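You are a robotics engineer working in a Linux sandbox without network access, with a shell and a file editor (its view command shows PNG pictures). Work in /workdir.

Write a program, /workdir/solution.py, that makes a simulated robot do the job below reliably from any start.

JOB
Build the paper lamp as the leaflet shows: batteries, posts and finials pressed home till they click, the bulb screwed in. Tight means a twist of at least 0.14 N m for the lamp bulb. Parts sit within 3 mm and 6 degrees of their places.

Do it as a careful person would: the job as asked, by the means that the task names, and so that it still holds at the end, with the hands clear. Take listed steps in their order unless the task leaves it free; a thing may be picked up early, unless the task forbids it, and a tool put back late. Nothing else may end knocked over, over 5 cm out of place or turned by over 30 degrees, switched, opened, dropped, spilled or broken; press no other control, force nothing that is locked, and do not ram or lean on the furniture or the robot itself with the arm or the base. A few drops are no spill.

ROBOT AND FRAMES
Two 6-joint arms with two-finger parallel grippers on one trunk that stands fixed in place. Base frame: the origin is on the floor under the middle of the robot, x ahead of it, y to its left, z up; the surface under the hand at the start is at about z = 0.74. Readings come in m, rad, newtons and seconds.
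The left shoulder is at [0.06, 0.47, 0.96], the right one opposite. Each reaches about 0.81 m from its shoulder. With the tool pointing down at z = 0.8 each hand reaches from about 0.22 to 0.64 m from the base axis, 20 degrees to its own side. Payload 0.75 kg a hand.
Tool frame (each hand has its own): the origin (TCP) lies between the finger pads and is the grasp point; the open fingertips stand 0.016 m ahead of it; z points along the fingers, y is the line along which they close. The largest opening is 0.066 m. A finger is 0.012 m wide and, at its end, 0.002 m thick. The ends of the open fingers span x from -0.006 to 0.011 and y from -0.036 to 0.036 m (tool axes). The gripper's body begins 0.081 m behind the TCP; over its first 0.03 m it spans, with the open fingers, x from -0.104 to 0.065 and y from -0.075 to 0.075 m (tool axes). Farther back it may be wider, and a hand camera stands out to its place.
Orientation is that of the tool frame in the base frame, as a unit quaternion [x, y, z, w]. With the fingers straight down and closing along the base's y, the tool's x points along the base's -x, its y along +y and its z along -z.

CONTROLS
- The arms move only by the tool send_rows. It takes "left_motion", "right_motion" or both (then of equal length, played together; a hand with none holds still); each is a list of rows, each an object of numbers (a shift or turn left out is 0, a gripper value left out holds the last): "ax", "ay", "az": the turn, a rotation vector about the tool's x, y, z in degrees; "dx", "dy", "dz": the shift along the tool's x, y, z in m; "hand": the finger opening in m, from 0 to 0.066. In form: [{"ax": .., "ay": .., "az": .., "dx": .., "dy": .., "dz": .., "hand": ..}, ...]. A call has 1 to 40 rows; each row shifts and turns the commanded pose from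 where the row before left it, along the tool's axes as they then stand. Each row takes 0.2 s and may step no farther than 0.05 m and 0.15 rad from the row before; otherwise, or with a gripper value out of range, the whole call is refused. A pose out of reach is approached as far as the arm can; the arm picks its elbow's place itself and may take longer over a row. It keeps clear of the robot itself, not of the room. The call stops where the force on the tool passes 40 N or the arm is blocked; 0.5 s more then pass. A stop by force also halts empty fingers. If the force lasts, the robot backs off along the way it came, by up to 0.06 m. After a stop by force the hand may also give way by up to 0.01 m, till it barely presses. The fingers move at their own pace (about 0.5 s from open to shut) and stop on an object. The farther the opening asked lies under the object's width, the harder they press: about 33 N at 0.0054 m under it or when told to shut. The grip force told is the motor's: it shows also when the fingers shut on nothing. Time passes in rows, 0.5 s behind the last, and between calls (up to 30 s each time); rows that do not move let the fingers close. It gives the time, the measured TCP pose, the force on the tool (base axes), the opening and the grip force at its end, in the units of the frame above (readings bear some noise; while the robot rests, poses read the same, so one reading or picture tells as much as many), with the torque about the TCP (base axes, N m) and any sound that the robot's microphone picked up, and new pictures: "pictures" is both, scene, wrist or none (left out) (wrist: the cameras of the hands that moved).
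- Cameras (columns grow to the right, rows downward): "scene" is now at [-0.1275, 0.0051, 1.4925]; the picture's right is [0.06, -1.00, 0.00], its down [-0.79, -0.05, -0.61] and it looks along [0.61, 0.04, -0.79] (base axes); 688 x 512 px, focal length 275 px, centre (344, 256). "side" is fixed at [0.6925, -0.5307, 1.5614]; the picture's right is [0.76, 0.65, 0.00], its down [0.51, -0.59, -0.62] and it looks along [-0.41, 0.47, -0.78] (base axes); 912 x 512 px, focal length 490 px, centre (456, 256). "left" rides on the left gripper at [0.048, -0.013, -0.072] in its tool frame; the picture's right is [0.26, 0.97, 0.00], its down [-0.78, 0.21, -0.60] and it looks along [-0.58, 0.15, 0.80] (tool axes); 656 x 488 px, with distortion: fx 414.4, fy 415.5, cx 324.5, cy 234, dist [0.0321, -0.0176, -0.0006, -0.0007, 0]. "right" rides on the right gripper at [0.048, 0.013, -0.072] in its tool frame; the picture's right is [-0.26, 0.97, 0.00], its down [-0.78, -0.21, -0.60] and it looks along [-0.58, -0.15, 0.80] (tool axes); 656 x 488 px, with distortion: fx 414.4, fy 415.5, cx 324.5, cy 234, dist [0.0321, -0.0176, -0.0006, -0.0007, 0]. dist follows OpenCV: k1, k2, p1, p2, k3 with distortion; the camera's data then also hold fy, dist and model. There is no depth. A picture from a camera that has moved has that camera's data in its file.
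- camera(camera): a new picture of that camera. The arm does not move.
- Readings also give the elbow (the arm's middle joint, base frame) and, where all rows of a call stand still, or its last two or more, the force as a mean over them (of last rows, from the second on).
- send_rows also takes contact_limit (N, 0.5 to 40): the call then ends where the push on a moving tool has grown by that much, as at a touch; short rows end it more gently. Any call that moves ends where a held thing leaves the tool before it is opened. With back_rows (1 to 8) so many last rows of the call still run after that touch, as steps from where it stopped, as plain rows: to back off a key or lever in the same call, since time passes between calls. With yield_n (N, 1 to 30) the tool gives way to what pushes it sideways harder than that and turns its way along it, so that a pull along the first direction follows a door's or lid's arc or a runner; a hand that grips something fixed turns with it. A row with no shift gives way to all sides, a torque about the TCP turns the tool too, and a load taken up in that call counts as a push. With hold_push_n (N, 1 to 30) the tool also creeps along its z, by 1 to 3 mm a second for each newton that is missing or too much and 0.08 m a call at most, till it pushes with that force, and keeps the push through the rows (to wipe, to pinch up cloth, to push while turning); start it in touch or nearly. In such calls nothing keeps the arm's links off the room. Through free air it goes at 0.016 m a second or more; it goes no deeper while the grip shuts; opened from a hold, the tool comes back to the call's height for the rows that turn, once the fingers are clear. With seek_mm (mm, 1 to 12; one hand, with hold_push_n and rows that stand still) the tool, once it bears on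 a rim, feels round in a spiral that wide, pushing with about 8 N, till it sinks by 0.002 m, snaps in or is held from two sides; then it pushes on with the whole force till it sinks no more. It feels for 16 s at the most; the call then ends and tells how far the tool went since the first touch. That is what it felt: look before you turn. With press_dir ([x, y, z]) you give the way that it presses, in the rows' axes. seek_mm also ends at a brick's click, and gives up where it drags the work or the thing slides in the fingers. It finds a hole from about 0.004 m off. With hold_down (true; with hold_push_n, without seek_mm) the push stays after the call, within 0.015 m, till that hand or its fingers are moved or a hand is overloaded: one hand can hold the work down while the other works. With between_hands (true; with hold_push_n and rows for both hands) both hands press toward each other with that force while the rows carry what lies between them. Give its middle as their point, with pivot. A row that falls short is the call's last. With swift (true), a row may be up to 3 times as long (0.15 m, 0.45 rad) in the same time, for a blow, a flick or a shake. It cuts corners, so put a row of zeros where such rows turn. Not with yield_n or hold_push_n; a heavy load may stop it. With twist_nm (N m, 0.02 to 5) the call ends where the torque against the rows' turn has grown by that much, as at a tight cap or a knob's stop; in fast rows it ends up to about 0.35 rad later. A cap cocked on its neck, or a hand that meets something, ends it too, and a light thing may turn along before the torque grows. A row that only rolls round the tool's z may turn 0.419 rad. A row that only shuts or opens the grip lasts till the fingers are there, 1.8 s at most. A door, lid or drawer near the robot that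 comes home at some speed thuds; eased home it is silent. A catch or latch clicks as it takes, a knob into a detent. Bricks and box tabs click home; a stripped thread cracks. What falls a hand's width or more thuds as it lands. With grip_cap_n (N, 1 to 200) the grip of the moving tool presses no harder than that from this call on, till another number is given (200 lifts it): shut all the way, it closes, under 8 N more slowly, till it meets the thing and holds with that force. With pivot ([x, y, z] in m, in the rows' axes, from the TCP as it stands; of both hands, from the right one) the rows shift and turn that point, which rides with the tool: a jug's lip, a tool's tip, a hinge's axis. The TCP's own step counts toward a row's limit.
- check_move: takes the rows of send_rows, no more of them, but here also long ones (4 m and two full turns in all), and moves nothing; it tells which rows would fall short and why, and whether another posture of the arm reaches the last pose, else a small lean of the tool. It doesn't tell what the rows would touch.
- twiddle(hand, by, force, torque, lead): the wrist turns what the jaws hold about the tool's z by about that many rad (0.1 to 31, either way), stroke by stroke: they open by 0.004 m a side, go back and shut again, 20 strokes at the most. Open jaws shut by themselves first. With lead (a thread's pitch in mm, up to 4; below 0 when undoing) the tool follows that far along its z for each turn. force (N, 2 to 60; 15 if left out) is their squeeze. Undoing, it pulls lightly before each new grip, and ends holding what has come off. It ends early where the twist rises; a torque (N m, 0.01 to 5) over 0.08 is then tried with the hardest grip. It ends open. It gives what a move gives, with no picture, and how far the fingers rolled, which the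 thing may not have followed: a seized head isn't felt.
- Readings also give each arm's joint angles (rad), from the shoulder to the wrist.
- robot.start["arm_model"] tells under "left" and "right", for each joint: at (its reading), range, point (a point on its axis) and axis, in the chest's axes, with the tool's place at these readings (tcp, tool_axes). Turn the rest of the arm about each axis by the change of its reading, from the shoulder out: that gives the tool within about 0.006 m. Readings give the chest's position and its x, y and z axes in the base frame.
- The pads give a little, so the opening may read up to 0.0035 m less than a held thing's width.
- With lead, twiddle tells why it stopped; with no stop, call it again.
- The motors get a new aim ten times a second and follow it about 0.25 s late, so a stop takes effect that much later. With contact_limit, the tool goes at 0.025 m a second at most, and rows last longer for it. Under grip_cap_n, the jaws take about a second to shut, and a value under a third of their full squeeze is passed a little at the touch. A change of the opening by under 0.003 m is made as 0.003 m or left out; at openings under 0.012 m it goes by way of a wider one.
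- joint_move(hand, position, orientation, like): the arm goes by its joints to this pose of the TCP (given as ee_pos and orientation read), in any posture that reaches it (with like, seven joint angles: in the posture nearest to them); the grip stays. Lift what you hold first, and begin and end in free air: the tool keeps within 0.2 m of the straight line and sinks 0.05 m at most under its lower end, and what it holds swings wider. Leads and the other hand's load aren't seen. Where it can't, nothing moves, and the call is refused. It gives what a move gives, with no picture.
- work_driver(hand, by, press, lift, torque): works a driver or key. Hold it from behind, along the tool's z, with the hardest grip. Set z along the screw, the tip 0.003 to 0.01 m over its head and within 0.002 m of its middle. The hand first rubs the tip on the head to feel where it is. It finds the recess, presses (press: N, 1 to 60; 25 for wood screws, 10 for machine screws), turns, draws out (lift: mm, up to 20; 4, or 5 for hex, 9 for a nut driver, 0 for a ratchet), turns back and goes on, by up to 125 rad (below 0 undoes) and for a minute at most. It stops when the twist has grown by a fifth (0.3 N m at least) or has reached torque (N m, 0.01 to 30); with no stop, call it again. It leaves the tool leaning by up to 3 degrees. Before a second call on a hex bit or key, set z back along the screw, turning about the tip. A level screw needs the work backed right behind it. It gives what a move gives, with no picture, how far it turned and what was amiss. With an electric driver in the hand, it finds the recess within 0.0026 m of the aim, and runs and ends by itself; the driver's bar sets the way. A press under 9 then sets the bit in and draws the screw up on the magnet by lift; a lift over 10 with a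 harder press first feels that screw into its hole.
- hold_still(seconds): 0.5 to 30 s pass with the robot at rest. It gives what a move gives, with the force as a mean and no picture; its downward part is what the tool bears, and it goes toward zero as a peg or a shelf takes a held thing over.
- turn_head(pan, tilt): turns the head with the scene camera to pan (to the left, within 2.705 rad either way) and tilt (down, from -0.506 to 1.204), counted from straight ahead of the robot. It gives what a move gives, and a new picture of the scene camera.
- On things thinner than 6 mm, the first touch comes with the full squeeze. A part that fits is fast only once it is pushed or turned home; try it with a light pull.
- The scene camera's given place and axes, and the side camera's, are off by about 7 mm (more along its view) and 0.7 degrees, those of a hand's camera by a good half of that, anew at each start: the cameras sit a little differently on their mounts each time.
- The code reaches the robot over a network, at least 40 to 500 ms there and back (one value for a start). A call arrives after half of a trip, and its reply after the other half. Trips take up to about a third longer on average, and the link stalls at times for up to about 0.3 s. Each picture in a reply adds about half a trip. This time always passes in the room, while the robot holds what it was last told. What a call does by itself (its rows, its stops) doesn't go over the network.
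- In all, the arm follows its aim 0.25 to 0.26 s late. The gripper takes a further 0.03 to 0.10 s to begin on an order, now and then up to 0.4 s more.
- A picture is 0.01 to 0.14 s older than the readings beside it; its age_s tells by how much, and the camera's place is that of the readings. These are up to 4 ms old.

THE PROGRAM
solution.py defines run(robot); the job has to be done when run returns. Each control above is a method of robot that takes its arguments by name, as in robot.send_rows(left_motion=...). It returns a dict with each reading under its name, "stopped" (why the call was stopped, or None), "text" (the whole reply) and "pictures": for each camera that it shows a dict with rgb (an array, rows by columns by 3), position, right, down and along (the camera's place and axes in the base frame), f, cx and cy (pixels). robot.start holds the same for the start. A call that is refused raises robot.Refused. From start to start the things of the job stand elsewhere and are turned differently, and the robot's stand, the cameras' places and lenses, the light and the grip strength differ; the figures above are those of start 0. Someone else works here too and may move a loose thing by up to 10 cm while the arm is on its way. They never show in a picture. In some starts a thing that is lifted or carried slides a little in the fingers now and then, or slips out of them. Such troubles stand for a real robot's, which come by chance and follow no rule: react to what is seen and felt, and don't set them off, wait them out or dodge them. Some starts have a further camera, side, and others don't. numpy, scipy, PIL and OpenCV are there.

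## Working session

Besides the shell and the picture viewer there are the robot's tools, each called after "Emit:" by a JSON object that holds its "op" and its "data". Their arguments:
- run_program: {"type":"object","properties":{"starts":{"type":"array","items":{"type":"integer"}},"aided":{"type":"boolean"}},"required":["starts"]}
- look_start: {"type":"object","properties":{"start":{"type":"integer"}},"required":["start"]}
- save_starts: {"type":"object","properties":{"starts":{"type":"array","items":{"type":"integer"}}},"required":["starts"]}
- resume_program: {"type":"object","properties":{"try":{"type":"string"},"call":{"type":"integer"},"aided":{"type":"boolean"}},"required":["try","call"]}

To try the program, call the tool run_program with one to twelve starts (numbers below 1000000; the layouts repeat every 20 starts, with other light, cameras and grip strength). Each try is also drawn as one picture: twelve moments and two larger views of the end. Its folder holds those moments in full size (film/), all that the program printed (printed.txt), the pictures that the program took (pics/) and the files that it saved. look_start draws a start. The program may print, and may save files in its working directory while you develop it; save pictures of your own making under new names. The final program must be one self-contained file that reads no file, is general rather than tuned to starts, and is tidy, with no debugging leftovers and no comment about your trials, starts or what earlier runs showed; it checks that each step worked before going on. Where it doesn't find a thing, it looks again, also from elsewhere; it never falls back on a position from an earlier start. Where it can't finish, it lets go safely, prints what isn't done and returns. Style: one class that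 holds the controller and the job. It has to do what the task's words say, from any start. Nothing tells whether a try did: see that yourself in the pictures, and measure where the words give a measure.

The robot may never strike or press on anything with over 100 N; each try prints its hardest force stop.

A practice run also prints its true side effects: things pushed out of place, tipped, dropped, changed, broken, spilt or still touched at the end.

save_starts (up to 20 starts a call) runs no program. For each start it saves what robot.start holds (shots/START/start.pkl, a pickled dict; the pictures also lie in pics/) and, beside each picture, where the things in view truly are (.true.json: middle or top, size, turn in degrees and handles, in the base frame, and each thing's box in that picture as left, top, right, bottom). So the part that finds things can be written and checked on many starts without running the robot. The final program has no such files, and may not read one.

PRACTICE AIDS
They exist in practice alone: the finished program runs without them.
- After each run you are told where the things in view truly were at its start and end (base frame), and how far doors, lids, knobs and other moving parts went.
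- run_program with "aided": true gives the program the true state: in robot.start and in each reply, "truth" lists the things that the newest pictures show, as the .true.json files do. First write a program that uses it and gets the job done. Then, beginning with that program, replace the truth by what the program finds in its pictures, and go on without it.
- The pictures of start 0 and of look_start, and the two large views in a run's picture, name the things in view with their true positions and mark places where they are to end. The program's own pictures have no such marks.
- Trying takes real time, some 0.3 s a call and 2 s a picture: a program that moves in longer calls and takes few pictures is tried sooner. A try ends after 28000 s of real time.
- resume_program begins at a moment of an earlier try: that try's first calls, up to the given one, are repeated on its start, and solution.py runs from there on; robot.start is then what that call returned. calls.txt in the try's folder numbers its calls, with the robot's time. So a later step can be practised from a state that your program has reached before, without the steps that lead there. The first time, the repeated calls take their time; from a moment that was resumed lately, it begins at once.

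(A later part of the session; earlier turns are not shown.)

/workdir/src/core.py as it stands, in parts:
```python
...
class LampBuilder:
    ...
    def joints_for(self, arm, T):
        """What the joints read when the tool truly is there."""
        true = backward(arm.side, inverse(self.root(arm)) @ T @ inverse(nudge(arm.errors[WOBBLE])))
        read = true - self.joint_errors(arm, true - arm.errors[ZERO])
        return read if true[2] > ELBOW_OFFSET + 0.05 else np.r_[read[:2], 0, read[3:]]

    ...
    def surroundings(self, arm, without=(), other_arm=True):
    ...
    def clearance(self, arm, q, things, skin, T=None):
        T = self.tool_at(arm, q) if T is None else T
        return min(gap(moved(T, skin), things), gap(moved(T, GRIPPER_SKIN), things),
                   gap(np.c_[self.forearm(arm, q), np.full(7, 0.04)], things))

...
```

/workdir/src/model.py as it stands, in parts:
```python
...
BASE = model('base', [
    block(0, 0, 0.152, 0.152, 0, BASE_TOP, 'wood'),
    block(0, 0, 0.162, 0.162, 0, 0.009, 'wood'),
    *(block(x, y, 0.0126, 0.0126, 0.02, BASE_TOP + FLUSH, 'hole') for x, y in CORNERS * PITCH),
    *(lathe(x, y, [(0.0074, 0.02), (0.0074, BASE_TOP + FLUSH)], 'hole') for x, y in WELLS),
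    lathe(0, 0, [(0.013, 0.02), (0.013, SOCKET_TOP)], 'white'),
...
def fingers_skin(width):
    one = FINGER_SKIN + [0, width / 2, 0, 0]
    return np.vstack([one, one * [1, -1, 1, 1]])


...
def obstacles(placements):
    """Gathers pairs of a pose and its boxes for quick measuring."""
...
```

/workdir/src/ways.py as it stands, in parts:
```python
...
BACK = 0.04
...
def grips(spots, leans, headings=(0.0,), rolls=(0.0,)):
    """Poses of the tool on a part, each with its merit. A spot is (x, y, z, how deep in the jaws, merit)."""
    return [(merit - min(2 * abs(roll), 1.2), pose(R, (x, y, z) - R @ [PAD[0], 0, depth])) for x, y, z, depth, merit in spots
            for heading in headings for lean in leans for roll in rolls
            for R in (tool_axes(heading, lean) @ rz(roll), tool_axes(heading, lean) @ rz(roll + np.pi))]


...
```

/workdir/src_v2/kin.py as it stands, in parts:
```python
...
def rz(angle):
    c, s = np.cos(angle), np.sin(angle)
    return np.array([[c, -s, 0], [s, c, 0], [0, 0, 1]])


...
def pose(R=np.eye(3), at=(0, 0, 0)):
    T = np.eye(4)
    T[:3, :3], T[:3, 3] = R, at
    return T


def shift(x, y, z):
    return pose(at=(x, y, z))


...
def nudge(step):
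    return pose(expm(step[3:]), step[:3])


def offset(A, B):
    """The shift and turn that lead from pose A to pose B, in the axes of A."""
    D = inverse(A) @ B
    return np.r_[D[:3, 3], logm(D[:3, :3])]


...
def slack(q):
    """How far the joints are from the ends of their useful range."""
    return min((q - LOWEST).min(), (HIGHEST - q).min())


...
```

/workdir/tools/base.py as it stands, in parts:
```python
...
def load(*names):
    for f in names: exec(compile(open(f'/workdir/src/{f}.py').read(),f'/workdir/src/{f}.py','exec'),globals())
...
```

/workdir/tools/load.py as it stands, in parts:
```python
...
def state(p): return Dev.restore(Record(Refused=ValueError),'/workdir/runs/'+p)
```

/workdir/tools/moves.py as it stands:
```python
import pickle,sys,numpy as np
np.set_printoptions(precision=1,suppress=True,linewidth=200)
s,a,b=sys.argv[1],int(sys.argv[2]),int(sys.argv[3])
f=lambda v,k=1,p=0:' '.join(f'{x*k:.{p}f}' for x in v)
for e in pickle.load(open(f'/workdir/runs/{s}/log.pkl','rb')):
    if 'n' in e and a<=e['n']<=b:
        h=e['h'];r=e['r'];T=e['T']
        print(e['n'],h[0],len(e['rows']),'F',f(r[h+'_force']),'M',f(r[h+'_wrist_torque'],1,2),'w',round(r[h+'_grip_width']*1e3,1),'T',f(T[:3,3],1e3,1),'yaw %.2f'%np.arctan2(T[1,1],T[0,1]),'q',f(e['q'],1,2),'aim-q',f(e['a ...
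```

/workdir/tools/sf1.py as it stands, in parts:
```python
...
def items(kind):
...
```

```bash
cd /workdir && python3 tools/moves.py 017_start123 405 425 | cut -c1-150;  echo; python3 tools/moves.py 017_start139 252 292 | cut -c1-150
```

```text
405 l 17 F -13 19 2 M -0.25 -0.01 -0.16 w 52.1 T -25.7 16.0 106.2 yaw 1.39 q 0.91 0.82 1.14 -0.68 0.74 1.20 aim-q 0 17 -8 -2 -4 -5 
407 l 3 F -1 -0 4 M 0.18 0.03 0.14 w 52.1 T -25.7 17.0 101.7 yaw 1.40 q 0.91 0.83 1.14 -0.68 0.74 1.21 aim-q -4 14 11 0 -12 -4 
408 l 3 F 3 -5 4 M 0.25 0.17 0.23 w 52.1 T -26.3 17.4 99.7 yaw 1.40 q 0.91 0.83 1.14 -0.68 0.73 1.21 aim-q -4 13 8 5 -8 -9 
409 l 3 F 3 -5 4 M 0.26 0.18 0.22 w 52.1 T -26.5 17.9 98.0 yaw 1.39 q 0.91 0.83 1.15 -0.69 0.73 1.22 aim-q -5 13 4 10 -3 -16 
410 l 1 F -6 10 3 M -0.23 -0.09 -0.15 w 38.1 T -25.4 19.5 97.7 yaw 1.40 q 0.90 0.83 1.15 -0.68 0.73 1.21 aim-q -1 13 4 3 -5 -9 
411 l 20 F -27 13 2 M -0.17 -0.15 0.67 w 38.1 T -27.3 19.1 97.2 yaw -0.27 q 0.58 1.09 0.63 0.73 1.27 -1.40 aim-q -13 31 -34 -11 21 -18 
412 l 1 F 33 -21 -6 M 0.30 0.48 -0.46 w 38.1 T -27.3 19.2 97.2 yaw -0.27 q 0.58 1.08 0.65 0.74 1.26 -1.41 aim-q 1 -25 -23 -3 9 7 
413 l 1 F 7 -5 -7 M -0.14 -0.19 0.18 w 52.1 T -27.3 19.2 97.6 yaw -0.27 q 0.58 1.08 0.65 0.73 1.26 -1.41 aim-q 1 -23 -26 -3 11 7 
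414 l 17 F -13 18 3 M -0.29 0.01 -0.17 w 52.1 T -26.7 16.2 104.1 yaw 1.39 q 0.91 0.82 1.14 -0.67 0.74 1.20 aim-q 0 14 -6 -7 -3 2 
416 l 3 F 3 -5 4 M 0.20 0.19 0.30 w 52.1 T -26.8 18.1 100.0 yaw 1.39 q 0.91 0.82 1.15 -0.69 0.73 1.21 aim-q -4 12 8 3 -8 -8 
417 l 3 F -5 5 4 M -0.10 -0.10 -0.12 w 52.1 T -27.7 18.8 98.1 yaw 1.39 q 0.91 0.83 1.15 -0.68 0.73 1.21 aim-q -5 11 9 4 -11 -10 
418 l 2 F 2 -3 4 M 0.22 0.13 0.20 w 52.1 T -27.4 19.1 97.7 yaw 1.39 q 0.91 0.83 1.16 -0.68 0.73 1.21 aim-q -5 11 10 5 -11 -12 
419 l 1 F -3 6 3 M -0.47 0.00 -0.30 w 38.4 T -26.8 20.9 95.9 yaw 1.39 q 0.91 0.83 1.16 -0.69 0.72 1.21 aim-q -2 11 4 7 -7 -12 
420 l 20 F -10 0 5 M 0.12 0.07 0.09 w 31.3 T -35.9 12.6 96.1 yaw -0.31 q 0.60 1.10 0.62 0.74 1.29 -1.42 aim-q -27 13 1 -16 -7 -15 
421 l 1 F 31 -20 -5 M 0.25 0.31 -0.38 w 31.3 T -36.1 12.5 96.4 yaw -0.31 q 0.60 1.09 0.63 0.74 1.28 -1.42 aim-q -0 -26 -19 2 6 3 
422 l 1 F 6 -5 -7 M -0.06 -0.03 0.04 w 52.1 T -35.9 11.7 98.0 yaw -0.31 q 0.60 1.09 0.63 0.74 1.28 -1.42 aim-q -1 -24 -19 -1 9 3 
423 l 17 F -12 18 3 M -0.27 0.01 -0.19 w 52.4 T -27.3 18.7 103.9 yaw 1.39 q 0.91 0.81 1.16 -0.68 0.73 1.21 aim-q 1 17 -12 -2 -1 -0 
425 l 3 F 11 -14 -6 M 0.01 -0.07 -0.01 w 52.1 T -32.4 22.3 105.3 yaw 1.30 q 0.89 0.76 1.25 -0.68 0.63 1.15 aim-q -7 -30 7 3 -11 -7 

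252 l 18 F -8 12 1 M -0.31 -0.04 -0.15 w 52.4 T -5.1 4.5 89.9 yaw 1.43 q 0.90 0.54 1.64 -0.57 0.67 1.22 aim-q 2 -6 -15 -3 7 2 
254 l 3 F -8 12 2 M -0.36 -0.08 -0.16 w 52.4 T -6.1 5.9 89.5 yaw 1.57 q 0.92 0.56 1.60 -0.61 0.76 1.38 aim-q 1 -3 -21 3 10 -6 
255 l 1 F -5 5 6 M 0.21 0.14 0.12 w 38.7 T -6.6 5.2 89.5 yaw 1.57 q 0.92 0.57 1.60 -0.61 0.77 1.38 aim-q -2 -6 -14 3 1 -5 
256 l 24 F -14 8 8 M -0.35 -0.28 0.61 w 38.4 T -3.0 7.9 87.0 yaw -0.80 q 0.59 0.81 1.14 0.48 1.35 -1.86 aim-q 0 8 -11 -16 7 -15 
257 l 1 F 17 -10 1 M 0.36 0.46 -0.30 w 38.4 T -3.1 8.0 86.8 yaw -0.80 q 0.59 0.81 1.15 0.48 1.35 -1.86 aim-q -0 -26 -11 3 5 0 
258 l 1 F 14 -8 -0 M 0.07 0.35 -0.10 w 51.5 T -2.7 7.8 86.6 yaw -0.79 q 0.59 0.81 1.15 0.48 1.34 -1.86 aim-q -0 -26 -11 3 8 0 
259 l 18 F -7 11 3 M -0.40 0.00 -0.06 w 51.5 T -6.1 5.6 88.9 yaw 1.43 q 0.90 0.54 1.65 -0.58 0.67 1.23 aim-q 1 -4 -18 2 9 -0 
261 l 3 F -7 7 3 M 0.00 0.01 -0.03 w 51.5 T -7.4 6.0 88.0 yaw 1.58 q 0.92 0.57 1.60 -0.61 0.77 1.39 aim-q -2 -7 -15 3 1 -6 
262 l 2 F 1 -2 -7 M -0.04 -0.13 -0.06 w 51.5 T -6.4 5.3 92.1 yaw 1.57 q 0.92 0.56 1.60 -0.60 0.76 1.38 aim-q -5 -41 -14 2 2 -1 
263 l 2 F -2 1 4 M 0.22 0.11 0.16 w 51.5 T -5.8 5.8 92.6 yaw 1.57 q 0.92 0.56 1.60 -0.60 0.76 1.38 aim-q -4 2 -14 1 3 1 
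264 l 1 F -7 8 3 M -0.25 -0.04 -0.11 w 38.7 T -5.9 6.0 90.7 yaw 1.58 q 0.92 0.56 1.60 -0.60 0.77 1.38 aim-q -3 -3 -11 -4 0 1 
265 l 24 F -8 11 4 M -0.34 -0.45 0.43 w 34.1 T 5.3 17.2 83.4 yaw -0.79 q 0.57 0.81 1.14 0.46 1.34 -1.86 aim-q 19 3 -10 5 19 -3 
266 l 1 F 10 -6 0 M 0.17 0.38 -0.13 w 34.1 T 5.4 17.1 83.1 yaw -0.79 q 0.57 0.81 1.14 0.46 1.34 -1.86 aim-q -0 -30 -5 3 1 0 
267 l 1 F 7 -6 -1 M 0.09 0.33 -0.11 w 52.1 T 5.6 17.1 83.1 yaw -0.79 q 0.57 0.81 1.14 0.46 1.34 -1.86 aim-q 0 -29 -6 3 2 0 
268 l 18 F -7 12 2 M -0.39 0.01 -0.14 w 52.1 T -7.5 6.1 86.9 yaw 1.43 q 0.90 0.54 1.66 -0.58 0.66 1.23 aim-q 1 -6 -19 -0 11 -2 
270 l 3 F -8 13 2 M -0.37 0.03 -0.14 w 52.1 T -7.4 6.0 87.8 yaw 1.57 q 0.92 0.56 1.61 -0.60 0.75 1.38 aim-q 1 -5 -18 -2 10 -0 
271 l 2 F -9 11 1 M -0.30 -0.18 -0.18 w 52.1 T -6.7 7.0 87.9 yaw 1.58 q 0.92 0.57 1.60 -0.61 0.76 1.39 aim-q -5 -7 -17 5 5 -10 
272 l 1 F -4 3 4 M 0.25 0.05 0.09 w 38.7 T -5.9 6.1 88.7 yaw 1.58 q 0.92 0.57 1.60 -0.61 0.77 1.39 aim-q -5 -9 -10 3 0 -7 
273 l 24 F -4 9 4 M -0.31 -0.35 0.51 w 34.7 T 3.8 16.9 81.1 yaw -0.78 q 0.57 0.81 1.16 0.46 1.33 -1.86 aim-q 17 3 -11 4 19 -12 
274 l 1 F 12 -6 2 M 0.16 0.39 -0.19 w 34.7 T 4.0 16.9 80.8 yaw -0.78 q 0.57 0.81 1.16 0.46 1.33 -1.86 aim-q 0 -29 -6 3 1 0 
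275 l 1 F 13 -9 -0 M 0.13 0.34 -0.12 w 51.8 T 4.2 17.0 80.1 yaw -0.77 q 0.57 0.81 1.16 0.46 1.32 -1.86 aim-q 0 -28 -11 2 8 0 
276 l 18 F -8 12 2 M -0.40 -0.02 -0.16 w 51.8 T -9.0 6.7 87.6 yaw 1.43 q 0.90 0.53 1.66 -0.59 0.66 1.24 aim-q -2 -2 -23 5 9 -12 
278 l 3 F -8 13 2 M -0.28 -0.15 -0.22 w 51.8 T -8.7 6.7 87.6 yaw 1.57 q 0.92 0.56 1.62 -0.61 0.75 1.39 aim-q -3 -4 -23 7 9 -13 
279 l 2 F -9 12 2 M -0.26 -0.16 -0.21 w 51.8 T -7.6 6.2 88.5 yaw 1.57 q 0.92 0.56 1.61 -0.61 0.76 1.38 aim-q -7 -7 -16 7 2 -9 
280 l 1 F -2 3 5 M 0.37 0.17 0.21 w 38.7 T -7.1 6.2 88.5 yaw 1.57 q 0.92 0.56 1.61 -0.61 0.76 1.38 aim-q -5 -7 -16 7 4 -9 
281 l 23 F 0 6 4 M -0.25 -0.22 0.36 w 32.9 T 4.0 18.5 81.4 yaw -0.79 q 0.57 0.81 1.16 0.46 1.33 -1.87 aim-q 19 4 -12 2 20 -6 
282 l 1 F 16 -10 0 M 0.32 0.39 -0.23 w 32.9 T 4.2 18.5 81.1 yaw -0.79 q 0.57 0.81 1.16 0.46 1.33 -1.87 aim-q -0 -27 -10 2 6 0 
283 l 1 F 14 -9 -1 M 0.14 0.32 -0.16 w 51.8 T 3.5 18.8 78.9 yaw -0.78 q 0.57 0.81 1.17 0.46 1.32 -1.87 aim-q -1 -26 -19 2 15 1 
284 l 18 F -7 11 3 M -0.38 -0.04 -0.09 w 51.8 T -8.3 7.4 87.2 yaw 1.42 q 0.90 0.53 1.67 -0.59 0.65 1.23 aim-q 1 -3 -24 5 15 -3 
286 l 3 F -8 12 1 M -0.10 -0.13 -0.15 w 51.8 T -10.0 6.6 88.7 yaw 1.56 q 0.92 0.56 1.62 -0.61 0.76 1.38 aim-q -2 -4 -18 4 2 -5 
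287 l 2 F -9 10 4 M 0.42 0.02 0.17 w 51.8 T -9.2 5.2 89.1 yaw 1.56 q 0.92 0.56 1.61 -0.61 0.75 1.38 aim-q -7 -5 -16 6 -2 -7 
288 l 2 F -4 7 2 M -0.35 -0.03 -0.13 w 51.8 T -9.5 5.8 88.9 yaw 1.56 q 0.92 0.56 1.61 -0.61 0.75 1.38 aim-q -8 -5 -16 7 4 -11 
289 l 1 F -9 12 2 M -0.43 -0.23 -0.28 w 38.7 T -9.0 6.4 89.0 yaw 1.57 q 0.92 0.56 1.61 -0.61 0.75 1.38 aim-q -7 -5 -15 7 2 -11 
290 l 24 F -2 8 5 M -0.27 -0.10 0.31 w 27.9 T 3.8 20.2 81.5 yaw -0.79 q 0.57 0.80 1.17 0.46 1.33 -1.88 aim-q 21 8 -19 7 27 -5 
291 l 1 F -1 1 1 M 0.02 0.00 -0.06 w 0.0 T 8.7 25.6 79.1 yaw -0.78 q 0.56 0.81 1.17 0.45 1.32 -1.88 aim-q 10 -29 -9 13 9 2 stopped in row 1 (left hand
292 l 1 F 2 -0 0 M -0.04 0.11 -0.02 w 52.1 T 8.7 25.6 79.1 yaw -0.78 q 0.56 0.81 1.17 0.45 1.32 -1.88 aim-q 0 0 0 0 0 0 
```

```bash
cd /workdir && cat tools/load.py; cat > /tmp/t1.py <<'E'
exec(open('/workdir/tools/load.py').read())
for st,goal in (('017_start137/state_215.pkl',pose(rz(0.46),(-0.041,0.012,0))),('017_start132/state_189.pkl',pose(rz(-0.368),(-0.014,-0.012,0)))):
    b=state(st)
    things=b.surroundings(b.left,[b.base],other_arm=False)
    skin=np.vstack([fingers_skin(0.04),fingers_skin(0.026)])
    for arm in b.arms:
      for lean in (0.7,0.8,0.9,1.0,1.1,1.2):
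        out=[]
        for _,grip in grips([(0,0,0.039,0.011,0)],[lean]):
          for G in BASE.ways@grip:
            qs=np.array([b.joints_for(arm,b.base.T@nudge(offset(b.base.T,goal)*t)@G) for t in np.linspace(0,1,6)])
            qb=b.joints_for(arm,b.base.T@G@shift(0,0,-BACK))
            sl=min(map(slack,qs))
            if sl>0.03 and slack(qb)>0.03 and np.abs(np.diff(qs,axis=0)).max()<0.5:
                out.append((qs[:,2].min(),sl,slack(qb),np.ptp(qs,axis=0).max(),b.clearance(arm,qs[0],things,skin),b.clearance(arm,qs[0],obstacles([(b.base.T,BASE.boxes[:2])]),skin),qs[0],qs[-1]))
        out.sort(key=lambda o:-o[0])
        for o in out[:2]: print(arm.name,lean,'q2 %.2f slack %.2f back %.2f ptp %.2f room %.4f base %.4f'%o[:6],o[6].round(2),o[7].round(2))
E
python3 /tmp/t1.py
```

```text
# exec this, then b=state('015_start101/state_82.pkl')
import os,sys
os.makedirs('/tmp/st',exist_ok=True); os.chdir('/tmp/st')
exec(compile(open('/workdir/solution.py').read(),'/workdir/solution.py','exec'))
def state(p): return Dev.restore(Record(Refused=ValueError),'/workdir/runs/'+p)
left 0.7 q2 0.86 slack 0.12 back 0.28 ptp 0.77 room 0.0123 base 0.0019 [ 0.79  1.07  0.86 -0.36  0.54 -2.7 ] [ 0.93  1.05  0.89 -0.75  0.81 -1.93]
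left 0.7 q2 0.85 slack 0.12 back 0.26 ptp 1.09 room 0.0088 base 0.0013 [ 0.73  1.07  0.85  0.04  0.52 -0.15] [ 0.87  0.96  1.06 -0.67  0.57  0.94]
left 0.8 q2 0.99 slack 0.09 back 0.06 ptp 1.42 room -0.0045 base 0.0012 [ 0.73  1.02  0.99  0.1   0.32 -0.21] [ 0.89  0.94  1.16 -0.94  0.48  1.2 ]
left 0.8 q2 0.98 slack 0.15 back 0.13 ptp 0.75 room 0.0077 base 0.0019 [ 0.8   1.03  0.99 -0.56  0.37 -2.5 ] [ 0.95  1.04  0.98 -0.94  0.75 -1.75]
left 0.9 q2 1.03 slack 0.06 back 0.03 ptp 0.58 room 0.0021 base 0.0011 [ 0.81  1.01  1.07 -0.9   0.26  0.98] [ 0.96  1.03  1.03 -1.13  0.73  1.56]
left 1.1 q2 1.12 slack 0.08 back 0.15 ptp 0.67 room -0.0143 base 0.0022 [ 0.82  1.02  1.22 -2.19  0.28 -0.87] [ 1.    1.06  1.12 -1.52  0.77 -1.2 ]
left 1.1 q2 1.11 slack 0.07 back 0.13 ptp 0.64 room -0.0069 base -0.0098 [ 0.82  1.02  1.2  -2.15  0.27  2.22] [ 0.99  1.06  1.11 -1.51  0.77  1.93]
left 1.2 q2 1.13 slack 0.10 back 0.27 ptp 0.80 room -0.0268 base 0.0022 [ 0.82  1.04  1.25 -2.48  0.4  -0.59] [ 1.01  1.09  1.13 -1.67  0.83 -1.05]
left 1.2 q2 1.13 slack 0.11 back 0.27 ptp 0.79 room -0.0053 base -0.0142 [ 0.82  1.04  1.24 -2.46  0.38  2.53] [ 1.01  1.08  1.13 -1.67  0.82  2.07]
right 0.7 q2 0.86 slack 0.13 back 0.26 ptp 0.79 room 0.0093 base 0.0013 [ 0.71  1.06  0.86  0.11  0.52 -0.15] [ 0.67  1.04  0.91  0.6   0.66 -0.94]
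right 0.7 q2 0.83 slack 0.12 back 0.28 ptp 0.94 room 0.0132 base 0.0013 [ 0.77  1.07  0.83 -0.28  0.56  0.43] [ 0.73  0.97  1.03  0.36  0.47 -0.52]
right 0.8 q2 1.04 slack 0.09 back 0.04 ptp 0.97 room 0.0006 base 0.0019 [0.7  1.01 1.04 0.2  0.29 2.89] [0.65 1.   1.05 0.86 0.55 1.93]
right 0.8 q2 1.01 slack 0.12 back 0.06 ptp 0.95 room 0.0100 base 0.0012 [ 0.7   1.01  1.01  0.18  0.32 -0.23] [ 0.65  1.01  1.02  0.83  0.56 -1.17]
right 0.9 q2 0.87 slack 0.07 back 0.16 ptp 0.44 room -0.0047 base 0.0020 [0.62 1.03 1.05 1.02 0.37 1.89] [0.58 1.12 0.87 1.03 0.81 1.61]
right 0.9 q2 0.85 slack 0.07 back 0.16 ptp 0.43 room 0.0020 base 0.0012 [ 0.63  1.03  1.03  0.97  0.38 -1.2 ] [ 0.58  1.12  0.85  1.01  0.81 -1.5 ]
right 1.0 q2 0.92 slack 0.07 back 0.16 ptp 0.46 room -0.0191 base 0.0021 [0.61 1.03 1.12 1.46 0.34 1.45] [0.56 1.12 0.92 1.21 0.8  1.44]
right 1.0 q2 0.91 slack 0.07 back 0.16 ptp 0.46 room -0.0153 base -0.0030 [ 0.62  1.02  1.11  1.41  0.34 -1.63] [ 0.57  1.12  0.91  1.2   0.8  -1.68]
right 1.1 q2 1.08 slack 0.05 back 0.24 ptp 1.29 room -0.0169 base 0.0023 [ 0.88  1.08  1.08 -1.61  0.52 -1.22] [ 0.79  0.94  1.4  -2.9   0.27 -0.2 ]
right 1.1 q2 1.07 slack 0.05 back 0.25 ptp 1.30 room 0.0167 base 0.0014 [ 0.87  1.08  1.07 -1.57  0.52  1.89] [ 0.8   0.93  1.39 -2.88  0.25  2.92]
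right 1.2 q2 0.97 slack 0.04 back 0.27 ptp 0.58 room -0.0207 base -0.0141 [ 0.6   1.05  1.2   2.11  0.46 -2.34] [ 0.54  1.15  0.97  1.53  0.86 -1.99]
left 0.7 q2 1.07 slack 0.16 back 0.23 ptp 1.52 room 0.0090 base 0.0013 [ 0.83  0.92  1.15 -0.48  0.44  0.64] [ 0.72  0.96  1.07  0.57  0.53 -0.89]
left 0.7 q2 1.03 slack 0.18 back 0.35 ptp 1.34 room 0.0133 base 0.0013 [ 0.88  0.97  1.03 -0.68  0.65  1.03] [ 0.78  0.92  1.14  0.19  0.39 -0.31]
left 0.8 q2 0.91 slack 0.05 back 0.24 ptp 0.64 room 0.0170 base 0.0019 [ 0.96  1.07  0.91 -0.89  0.86 -1.72] [ 0.86  0.9   1.26 -0.69  0.25 -2.35]
left 0.8 q2 0.89 slack 0.07 back 0.24 ptp 0.67 room 0.0177 base 0.0012 [ 0.95  1.07  0.89 -0.88  0.87  1.4 ] [ 0.85  0.91  1.23 -0.64  0.27  0.73]
left 1.0 q2 1.02 slack 0.04 back 0.22 ptp 0.95 room -0.0096 base 0.0021 [ 0.99  1.08  1.02 -1.24  0.85 -1.39] [ 0.87  0.9   1.39 -2.2   0.24 -0.85]
left 1.1 q2 1.04 slack 0.09 back 0.20 ptp 1.12 room -0.0174 base 0.0023 [ 1.01  1.1   1.04 -1.4   0.88 -1.24] [ 0.87  0.92  1.44 -2.52  0.37 -0.52]
left 1.1 q2 1.04 slack 0.10 back 0.20 ptp 1.11 room 0.0169 base 0.0014 [ 1.01  1.09  1.04 -1.39  0.87  1.88] [ 0.87  0.92  1.43 -2.5   0.35  2.6 ]
left 1.2 q2 1.05 slack 0.06 back 0.16 ptp 1.12 room -0.0266 base 0.0022 [ 1.02  1.13  1.05 -1.54  0.92 -1.12] [ 0.88  0.95  1.46 -2.67  0.5  -0.37]
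left 1.2 q2 1.05 slack 0.07 back 0.17 ptp 1.12 room 0.0069 base -0.0012 [ 1.02  1.12  1.05 -1.54  0.92  2.01] [ 0.88  0.94  1.46 -2.66  0.49  2.75]
right 0.7 q2 1.06 slack 0.18 back 0.15 ptp 1.25 room 0.0129 base 0.0013 [ 0.81  0.94  1.1  -0.05  0.38 -0.02] [ 0.94  0.96  1.06 -0.79  0.7   1.22]
right 0.7 q2 1.05 slack 0.14 back 0.25 ptp 1.61 room 0.0089 base 0.0013 [ 0.75  0.97  1.05  0.4   0.47 -0.67] [ 0.89  0.89  1.21 -0.7   0.46  0.94]
right 0.8 q2 0.91 slack 0.11 back 0.09 ptp 0.62 room 0.0169 base 0.0019 [ 0.88  0.93  1.19 -0.84  0.31 -2.17] [ 1.01  1.07  0.91 -0.95  0.93 -1.59]
right 0.8 q2 0.88 slack 0.11 back 0.12 ptp 0.61 room 0.0176 base 0.0012 [ 0.88  0.94  1.16 -0.78  0.33  0.91] [ 1.    1.08  0.88 -0.93  0.94  1.52]
right 0.9 q2 0.96 slack 0.05 back 0.05 ptp 0.68 room 0.0047 base 0.0020 [ 0.89  0.93  1.27 -1.37  0.25 -1.63] [ 1.03  1.07  0.96 -1.1   0.92 -1.45]
right 0.9 q2 0.93 slack 0.06 back 0.06 ptp 0.68 room 0.0176 base 0.0012 [ 0.89  0.93  1.24 -1.27  0.26  1.41] [ 1.03  1.08  0.93 -1.08  0.93  1.66]
right 1.0 q2 0.99 slack 0.08 back 0.12 ptp 0.69 room -0.0052 base 0.0021 [ 0.9   0.93  1.33 -1.94  0.28 -1.06] [ 1.05  1.09  0.99 -1.25  0.94 -1.32]
right 1.0 q2 0.97 slack 0.07 back 0.11 ptp 0.67 room 0.0178 base 0.0012 [ 0.9   0.93  1.31 -1.85  0.27  1.99] [ 1.05  1.09  0.97 -1.23  0.94  1.79]
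right 1.1 q2 1.00 slack 0.07 back 0.24 ptp 0.91 room -0.0150 base 0.0023 [ 0.9   0.95  1.37 -2.29  0.38 -0.71] [ 1.07  1.12  1.   -1.38  0.97 -1.21]
right 1.1 q2 0.99 slack 0.08 back 0.22 ptp 0.87 room 0.0096 base 0.0014 [ 0.91  0.94  1.36 -2.24  0.36  2.37] [ 1.06  1.11  0.99 -1.37  0.97  1.91]
right 1.2 q2 1.00 slack 0.04 back 0.33 ptp 0.98 room -0.0266 base 0.0022 [ 0.91  0.98  1.4  -2.48  0.5  -0.52] [ 1.08  1.15  1.   -1.51  1.02 -1.11]
right 1.2 q2 0.99 slack 0.04 back 0.32 ptp 0.96 room -0.0045 base -0.0012 [ 0.91  0.97  1.39 -2.45  0.49  2.59] [ 1.08  1.15  0.99 -1.49  1.02  2.01]
```

```bash
cd /workdir && cat > tools/drift.py <<'E'
import pickle,sys,glob,numpy as np,re
for d in sorted(glob.glob(f'/workdir/runs/{sys.argv[1]}_*')):
    try: L=pickle.load(open(d+'/log.pkl','rb'))
    except Exception: continue
    done=[(int(l[1:].split()[0]),l.split()[-1]) for l in open(d+'/dev.txt') if '] DONE' in l]
    shots=[(e['views'][0]['call'],[T for n,T in e['views'][0]['bodies'] if n=='base']) for e in L if 'shot' in e]
    out=[]
    last={}
    for c,n in done: last[n]=c
    for n,c in last.items():
        T=[t for k,t in shots if k<=c and t][-1][0]
        out.append('%s %4.0f %4.0f %3.0f'%(n[:4],T[0,3]*1e3,T[1,3]*1e3,np.degrees(np.arctan2(T[1,0],T[0,0]))))
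    print(d[-3:],' | '.join(out))
E
python3 tools/drift.py 017
```

```text
101 batt    2   -0  -7 | bulb   -2   -4  -5 | post   -3   -4  -6 | pane   -3   -3  -6 | fram   -3   -3  -6 | fini   -4   -4  -6 | roof   -4   -4  -6
122 batt   -0    1  15 | bulb   -3    5  14 | post   -4    6  14 | pane   -2    6  13 | fram   -2    6  13 | fini   -3    5  13 | roof   -3    5  13
123 batt  -13   11  21 | bulb  -38   30  10 | post  -38   29  10 | pane  -38   29  10 | fram  -38   29  10 | fini  -39   28  10 | roof  -39   28  10
124 batt    1   -0  -0 | bulb    1   -1   2 | post    1    0   1 | pane    1    0   1 | fram    1   -0   1 | fini    1   -1   2 | roof    1   -1   2
126 batt    0    0   0 | bulb   -0    2  -1 | post   -0    5  -1 | pane   -1    5  -1 | fram   -1    5  -1 | fini   -1    5  -1 | roof   -1    5  -1
130 batt  -13   13  17 | bulb  -14   13  17 | post  -15   15  17 | pane  -14   15  18 | fram  -14   15  18 | fini  -13   15  19 | roof  -13   15  19
132 batt    1   12  16 | bulb    3    5 -11 | post    3    6 -10 | pane    3    6 -10 | fram    3    6 -11 | fini    2    5 -10 | roof    2    5 -10
135 batt    0   -0  -0 | bulb   -2   -5   0 | post   -3   -3  -0 | pane   -3   -3  -0 | fram   -3   -3  -0 | fini   -3   -5  -1 | roof   -3   -5  -1
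137 batt    0    0   0 | bulb   -2   -2  12 | post   -3   -1  11
139 batt    1    0  -0 | bulb  -10    7  -1 | post  -11    8  -1 | pane  -11   12   1 | fram  -11   12   1 | fini  -10   14   3 | roof  -10   14   3
```

```bash
cd /workdir && awk -F'[][ ]' '$2>=770 && $2<=1282' runs/017_start139/dev.txt | grep -E "misfit finial|SETBACK|TAKE|STEP|DONE|pressed|RETRY|REPLY|AGAIN|JUMP|observer" | uniq -f2 | cut -c1-150 | head -230
```

```text
[788 1276] DONE frame
[788 1276] TAKE finial [-0.028  -0.1713  0.0004] left z [ 0.6223 -0.1667 -0.7648] at [ 0.0006 -0.0002  0.0107] put_in 3.152
[800 1316] STEP put_in left 1.738 0
[809 1334] misfit finial [-3.7 -2.  19.2] [ 4.  8. 14.]
[812 1338] misfit finial [-1.2 -0.6  9. ] [ 9. -9. 17.]
[813 1341] pressed 5 [10.8, -6.4, 6.5] [-0.03, -0.08, -0.04] False
[816 1342] misfit finial [-3.2 -0.5  1.9] [20.  2.  9.]
[817 1344] pressed 12 [18.9, -10.9, 23.3] [-0.51, 0.45, -0.04] False
[820 1345] misfit finial [-2.1 -0.2  1.8] [42.  6. -5.]
[821 1348] pressed 16.2 [18.0, -12.2, 31.2] [-0.52, 0.29, 0.17] False
[824 1349] misfit finial [-1.6 -0.1  1.9] [ 66.   6. -15.]
[825 1351] REPLY send_rows stopped in row 5 (left hand): the force on the tool passed its limit at 40 N (the readings are from after the stop); the co
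[825 1351] pressed 20.4 [-0.9, 0.6, -1.5] [0.09, -0.09, 0.01] False
[828 1352] misfit finial [-1.6  0.3  2.5] [ 87.   6. -30.]
[829 1355] REPLY send_rows stopped in row 6 (left hand): the force on the tool passed its limit at 44 N (the readings are from after the stop); the co
[829 1355] pressed 25.2 [-2.2, -0.8, -1.5] [0.05, -0.05, -0.04] False
[832 1356] misfit finial [-1.4  0.4  2.5] [115.  18. -59.]
[837 1360] JUMP
[837 1360] misfit finial [ 0.  -0.1  1.9] [ 0.  0. -3.]
[837 1360] AGAIN finial 1
[850 1380] misfit finial [-0.3 -0.3  2.3] [ 6. -5. -1.]
[851 1382] REPLY send_rows heard: snap
[851 1382] pressed 12 [3.9, -3.2, 15.5] [-0.06, 0.07, 0.11] True
[854 1383] JUMP
[854 1383] misfit finial [-0.5 -0.2  1.3] [ 23. -62.  -5.]
[859 1388] misfit finial [0.3 0.3 0.9] [ 29. -52.  -4.]
[859 1388] DONE finial
[859 1388] TAKE finial [ 0.015  -0.3749  0.0006] right z [ 0.      0.7174 -0.6967] at [0.     0.0007 0.0108] put_in 3.788
[871 1408] STEP put_in right 1.697 0
[879 1422] misfit finial [-3.9 -3.  25.4] [ 9.  6. 32.]
[882 1426] misfit finial [-2.9 -2.2 11.2] [ 7.  5. 44.]
[883 1429] pressed 5 [11.6, 14.8, 11.3] [-0.24, 0.02, -0.08] False
[886 1430] misfit finial [-3.7 -5.7 11. ] [15.  4. 56.]
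[887 1432] pressed 9 [5.8, 7.5, 14.3] [-0.25, 0.08, -0.11] False
[890 1433] misfit finial [ -5.1 -13.8  -0.9] [-21.   4.  57.]
[890 1433] RETRY
[896 1438] misfit finial [-2.4 -5.3 22.3] [-8.  4. 72.]
[899 1442] misfit finial [-1.3 -2.1 11.1] [ 9. -4. 82.]
[900 1444] pressed 5 [5.0, 4.5, 8.1] [-0.07, 0.0, -0.02] False
[903 1445] misfit finial [-1.4 -8.9  4. ] [-18. -13.  89.]
[903 1445] RETRY
[909 1449] misfit finial [-2.4 -2.5 25.4] [  8.  -0. 106.]
[912 1453] misfit finial [-1.3 -0.2 12. ] [ 10.   1. 116.]
[913 1456] pressed 5 [-1.3, -3.4, 4.9] [0.22, -0.26, 0.06] False
[916 1457] misfit finial [-1.5 -7.7  4.5] [-21.  -1. 119.]
[916 1457] RETRY
[922 1462] misfit finial [-2.6 -1.4 24. ] [   9.    6. -128.]
[925 1465] misfit finial [-1.1 -3.   9.8] [   6.   -2. -118.]
[926 1468] pressed 5 [9.9, 11.9, 9.3] [-0.19, 0.05, -0.04] False
[929 1469] misfit finial [-1.1 -7.8  2.9] [ -12.   -6. -115.]
[929 1469] RETRY
[935 1473] misfit finial [-2.3 -1.6 23.3] [   8.    3. -100.]
[938 1477] misfit finial [-1.9 -3.6  8.7] [  6.  -2. -91.]
[939 1480] pressed 5 [10.5, 12.8, 9.7] [-0.23, -0.02, 0.0] False
[942 1480] misfit finial [-0.8 -7.3  2.9] [ -8.  -8. -84.]
[942 1480] RETRY
[945 1483] SETBACK the finial does not go in
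[945 1483] misfit finial [-3.2 -8.3 27.3] [ -8.  -6. -79.]
[945 1483] STEP put_in right -2.292 0
[953 1491] misfit finial [-3.  -1.7 19.4] [ 1.  2. 18.]
[956 1494] misfit finial [-2.  -0.3 13.4] [ 3.  2. 28.]
[957 1497] pressed 5 [-6.9, -11.5, 3.0] [0.31, -0.19, 0.0] False
[960 1497] misfit finial [-1.6 -8.1  5.4] [-30.  -8.  36.]
[960 1497] RETRY
[966 1502] misfit finial [-2.7 -1.2 23.7] [-2.  1. 51.]
[969 1505] misfit finial [-2.2 -1.4 12.6] [ 8.  1. 54.]
[970 1508] pressed 5 [2.1, 0.3, 6.7] [0.09, -0.22, -0.02] False
[973 1509] misfit finial [-0.9 -7.6  4.6] [-22.  -9.  67.]
[973 1509] RETRY
[979 1513] misfit finial [-2.7 -1.4 26.7] [ 7. -1. 76.]
[982 1517] misfit finial [-2.7 -0.1 13. ] [ 7. -0. 78.]
[983 1520] pressed 5 [3.5, 3.9, 8.2] [0.26, -0.18, -0.04] False
[986 1520] misfit finial [-2.6 -5.8  7.2] [-19.  -9.  90.]
[987 1523] pressed 9 [12.9, 11.0, 16.8] [-0.06, 0.03, 0.03] False
[990 1524] misfit finial [ -1.6 -12.8   1.8] [-37. -12.  94.]
[990 1524] RETRY
[996 1528] misfit finial [-2.  -1.2 24.6] [ -5.   2. 109.]
[999 1532] misfit finial [-0.8  0.8 13.9] [ 17.  -1. 112.]
[1000 1534] pressed 5 [11.4, 12.5, 10.4] [0.34, -0.38, -0.04] False
[1003 1535] misfit finial [-1.4 -1.4 14.1] [ 17.  -8. 129.]
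[1003 1535] RETRY
[1009 1539] misfit finial [-2.4 -1.5 22.4] [   7.   -4. -122.]
[1012 1543] misfit finial [-0.8 -2.2 12.9] [  11.   -2. -116.]
[1013 1545] pressed 5 [-2.1, -4.9, 4.3] [0.25, -0.15, -0.11] False
[1016 1546] misfit finial [-2.6 -8.8  3.2] [-34.  -6. -94.]
[1016 1546] RETRY
[1019 1548] SETBACK the finial does not go in
[1019 1548] misfit finial [-4.5 -8.6 27.5] [-30. -12. -82.]
[1019 1548] STEP lay_down right -0.9198 
[1035 1587] TAKE finial [-0.1645 -0.3743  0.0006] right z [-0.6212  0.3587 -0.6967] at [-0.0006  0.0004  0.0108] put_in 4.266
[1046 1603] STEP put_in right 1.833 0
[1054 1615] misfit finial [-2.5 -5.7 23.4] [ 3.  2. 26.]
[1057 1620] misfit finial [-1.1 -2.5 11.7] [ 8.  9. 30.]
[1058 1622] pressed 5 [7.8, 6.6, 8.1] [0.29, -0.41, -0.18] False
[1061 1623] misfit finial [ 0.4 -5.5 11.4] [29.  1. 44.]
[1061 1623] RETRY
[1067 1628] misfit finial [-1.2 -3.5 21.6] [ 4.  5. 58.]
[1070 1631] misfit finial [ 0.4 -1.2  8.5] [ 8. -0. 66.]
[1071 1634] pressed 5 [18.8, 17.6, 8.1] [0.1, -0.05, -0.03] False
[1074 1635] misfit finial [ 1.5 -1.   2.2] [ 17. -12.  81.]
[1075 1638] pressed 12 [12.0, 10.3, 18.0] [0.3, -0.15, -0.05] False
[1078 1639] JUMP
[1078 1639] misfit finial [ 0.6 -0.4  1.9] [58. 20. 96.]
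[1079 1642] REPLY send_rows stopped in row 6 (right hand): the force on the tool passed its limit at 40 N (the readings are from after the stop); the 
[1079 1642] pressed 16.2 [2.0, 2.9, 1.1] [-0.19, 0.18, 0.12] False
[1082 1643] misfit finial [0.4 0.2 2.5] [ 73.  19. 100.]
[1083 1646] pressed 20.4 [13.6, 13.5, 26.0] [0.69, -0.08, -0.2] False
[1086 1646] misfit finial [ 1.2 -0.   2.8] [ 81.  10. 112.]
[1087 1649] REPLY send_rows stopped in row 5 (right hand): the force on the tool passed its limit at 40 N (the readings are from after the stop); the 
[1087 1649] pressed 25.2 [-0.9, -0.6, 0.3] [-0.22, 0.18, 0.15] False
[1090 1650] misfit finial [0.8 0.2 3.5] [ 89.   9. 119.]
[1095 1654] misfit finial [0.4 1.4 3.8] [ 90.  -2. 122.]
[1095 1654] AGAIN finial 1
[1109 1677] misfit finial [-0.6 -0.5  2.6] [ 62.  -1. 118.]
[1110 1680] pressed 12 [6.9, -6.1, 16.7] [-0.3, -0.49, -0.18] False
[1113 1680] JUMP
[1113 1680] misfit finial [-0.5 -0.3  2.2] [100. -21. 117.]
[1114 1684] REPLY send_rows heard: snap|stopped in row 6 (left hand): the force on the tool passed its limit at 40 N (the readings are from after the 
[1114 1684] pressed 16.2 [5.5, -7.9, 4.0] [0.34, 0.47, 0.15] True
[1117 1684] misfit finial [-0.3 -0.4  1.5] [ 89. -30. 115.]
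[1122 1689] misfit finial [ 0.1 -0.3  2. ] [ 87. -29. 114.]
[1122 1689] DONE finial
[1122 1689] TAKE finial [ 0.0482 -0.2492  0.0008] right z [ 0.7833  0.     -0.6216] at [0.0008 0.     0.0109] put_in 3.571
[1136 1715] STEP put_in right 1.592 0
[1144 1728] misfit finial [ 0.1  1.2 21.1] [-7. -9. 15.]
[1147 1732] misfit finial [ 1.5 -0.6 11.7] [ -5. -11.  15.]
[1148 1734] pressed 5 [-3.2, -9.6, 2.3] [0.22, -0.11, 0.06] False
[1151 1735] misfit finial [-0.9  0.4  1.8] [-8.  9. 11.]
[1152 1738] REPLY send_rows heard: snap
[1152 1738] pressed 12 [-1.6, -12.4, 12.4] [0.41, -0.42, 0.23] True
[1155 1739] JUMP
[1155 1739] misfit finial [-0.1  0.7  0.5] [ -6. -13.   9.]
[1160 1744] misfit finial [-0.1  0.6  0.5] [-6. -8.  8.]
[1160 1744] DONE finial
[1160 1744] TAKE finial [ 0.0584 -0.3711  0.0092] right z [ 0.9975  0.     -0.0707] at [0.001  0.     0.0114] put_in 3.813
[1172 1765] STEP put_in right 1.785 0
[1181 1782] misfit finial [ 0.3 -1.1 24.7] [ -2. -13.  10.]
[1184 1785] misfit finial [-0.4  0.3 10.6] [ 2. -8. 12.]
[1185 1788] pressed 5 [3.6, 8.2, 4.6] [0.14, -0.36, -0.1] False
[1188 1789] JUMP
[1188 1789] misfit finial [-0.8 -0.7  4.1] [ 11. -81.   9.]
[1189 1792] pressed 12 [5.0, 15.4, 17.8] [-0.08, 0.01, 0.0] False
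[1192 1792] JUMP
[1192 1792] misfit finial [-0.3 -0.5  2.2] [ 12. -44.  13.]
[1193 1795] pressed 16.2 [6.9, 14.6, 24.8] [-0.14, -0.83, 0.02] False
[1196 1796] misfit finial [-0.6 -0.5  1.9] [ 17. -17.   9.]
[1197 1799] pressed 20.4 [7.7, 13.1, 31.5] [-0.03, -1.27, 0.14] False
[1200 1800] misfit finial [-0.7 -0.7  1.9] [27. 15.  1.]
[1201 1802] REPLY send_rows stopped in row 5 (right hand): the force on the tool passed its limit at 48 N (the readings are from after the stop); the 
[1201 1802] pressed 25.2 [0.5, -1.4, 1.2] [0.13, -0.06, -0.1] False
[1204 1803] misfit finial [-1.  -0.3  3.1] [47. 39. -1.]
[1209 1808] misfit finial [-0.2  0.7  1.4] [44. 33. -2.]
[1209 1808] AGAIN finial 1
[1224 1838] misfit finial [ 0.4 -0.   3.7] [31. 33.  2.]
[1225 1841] REPLY send_rows heard: snap
[1225 1841] pressed 12 [-0.2, -4.4, 14.7] [-0.45, -0.17, 0.13] True
[1228 1842] JUMP
[1228 1842] misfit finial [-0.1  0.9  0.9] [29. 41. -4.]
[1233 1848] misfit finial [-0.7  1.1  0.5] [36. 33. -5.]
[1233 1848] DONE finial
[1233 1848] TAKE roof [ 0.0491 -0.1636  0.0005] right z [ 0.8415  0.     -0.5403] at [-0.0004  0.      0.0328] put_in 3.881
[1243 1868] STEP put_in right 2.034 0
[1255 1890] pressed 5 [-3.8, -4.1, 9.9] [-0.02, -0.1, 0.1] False
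[1259 1894] pressed 9 [8.3, 9.0, 18.9] [-0.01, 0.08, 0.24] False
[1262 1895] RETRY
[1272 1905] pressed 5 [3.5, 3.8, 10.8] [-0.2, 0.19, 0.31] False
[1280 1911] DONE roof
```

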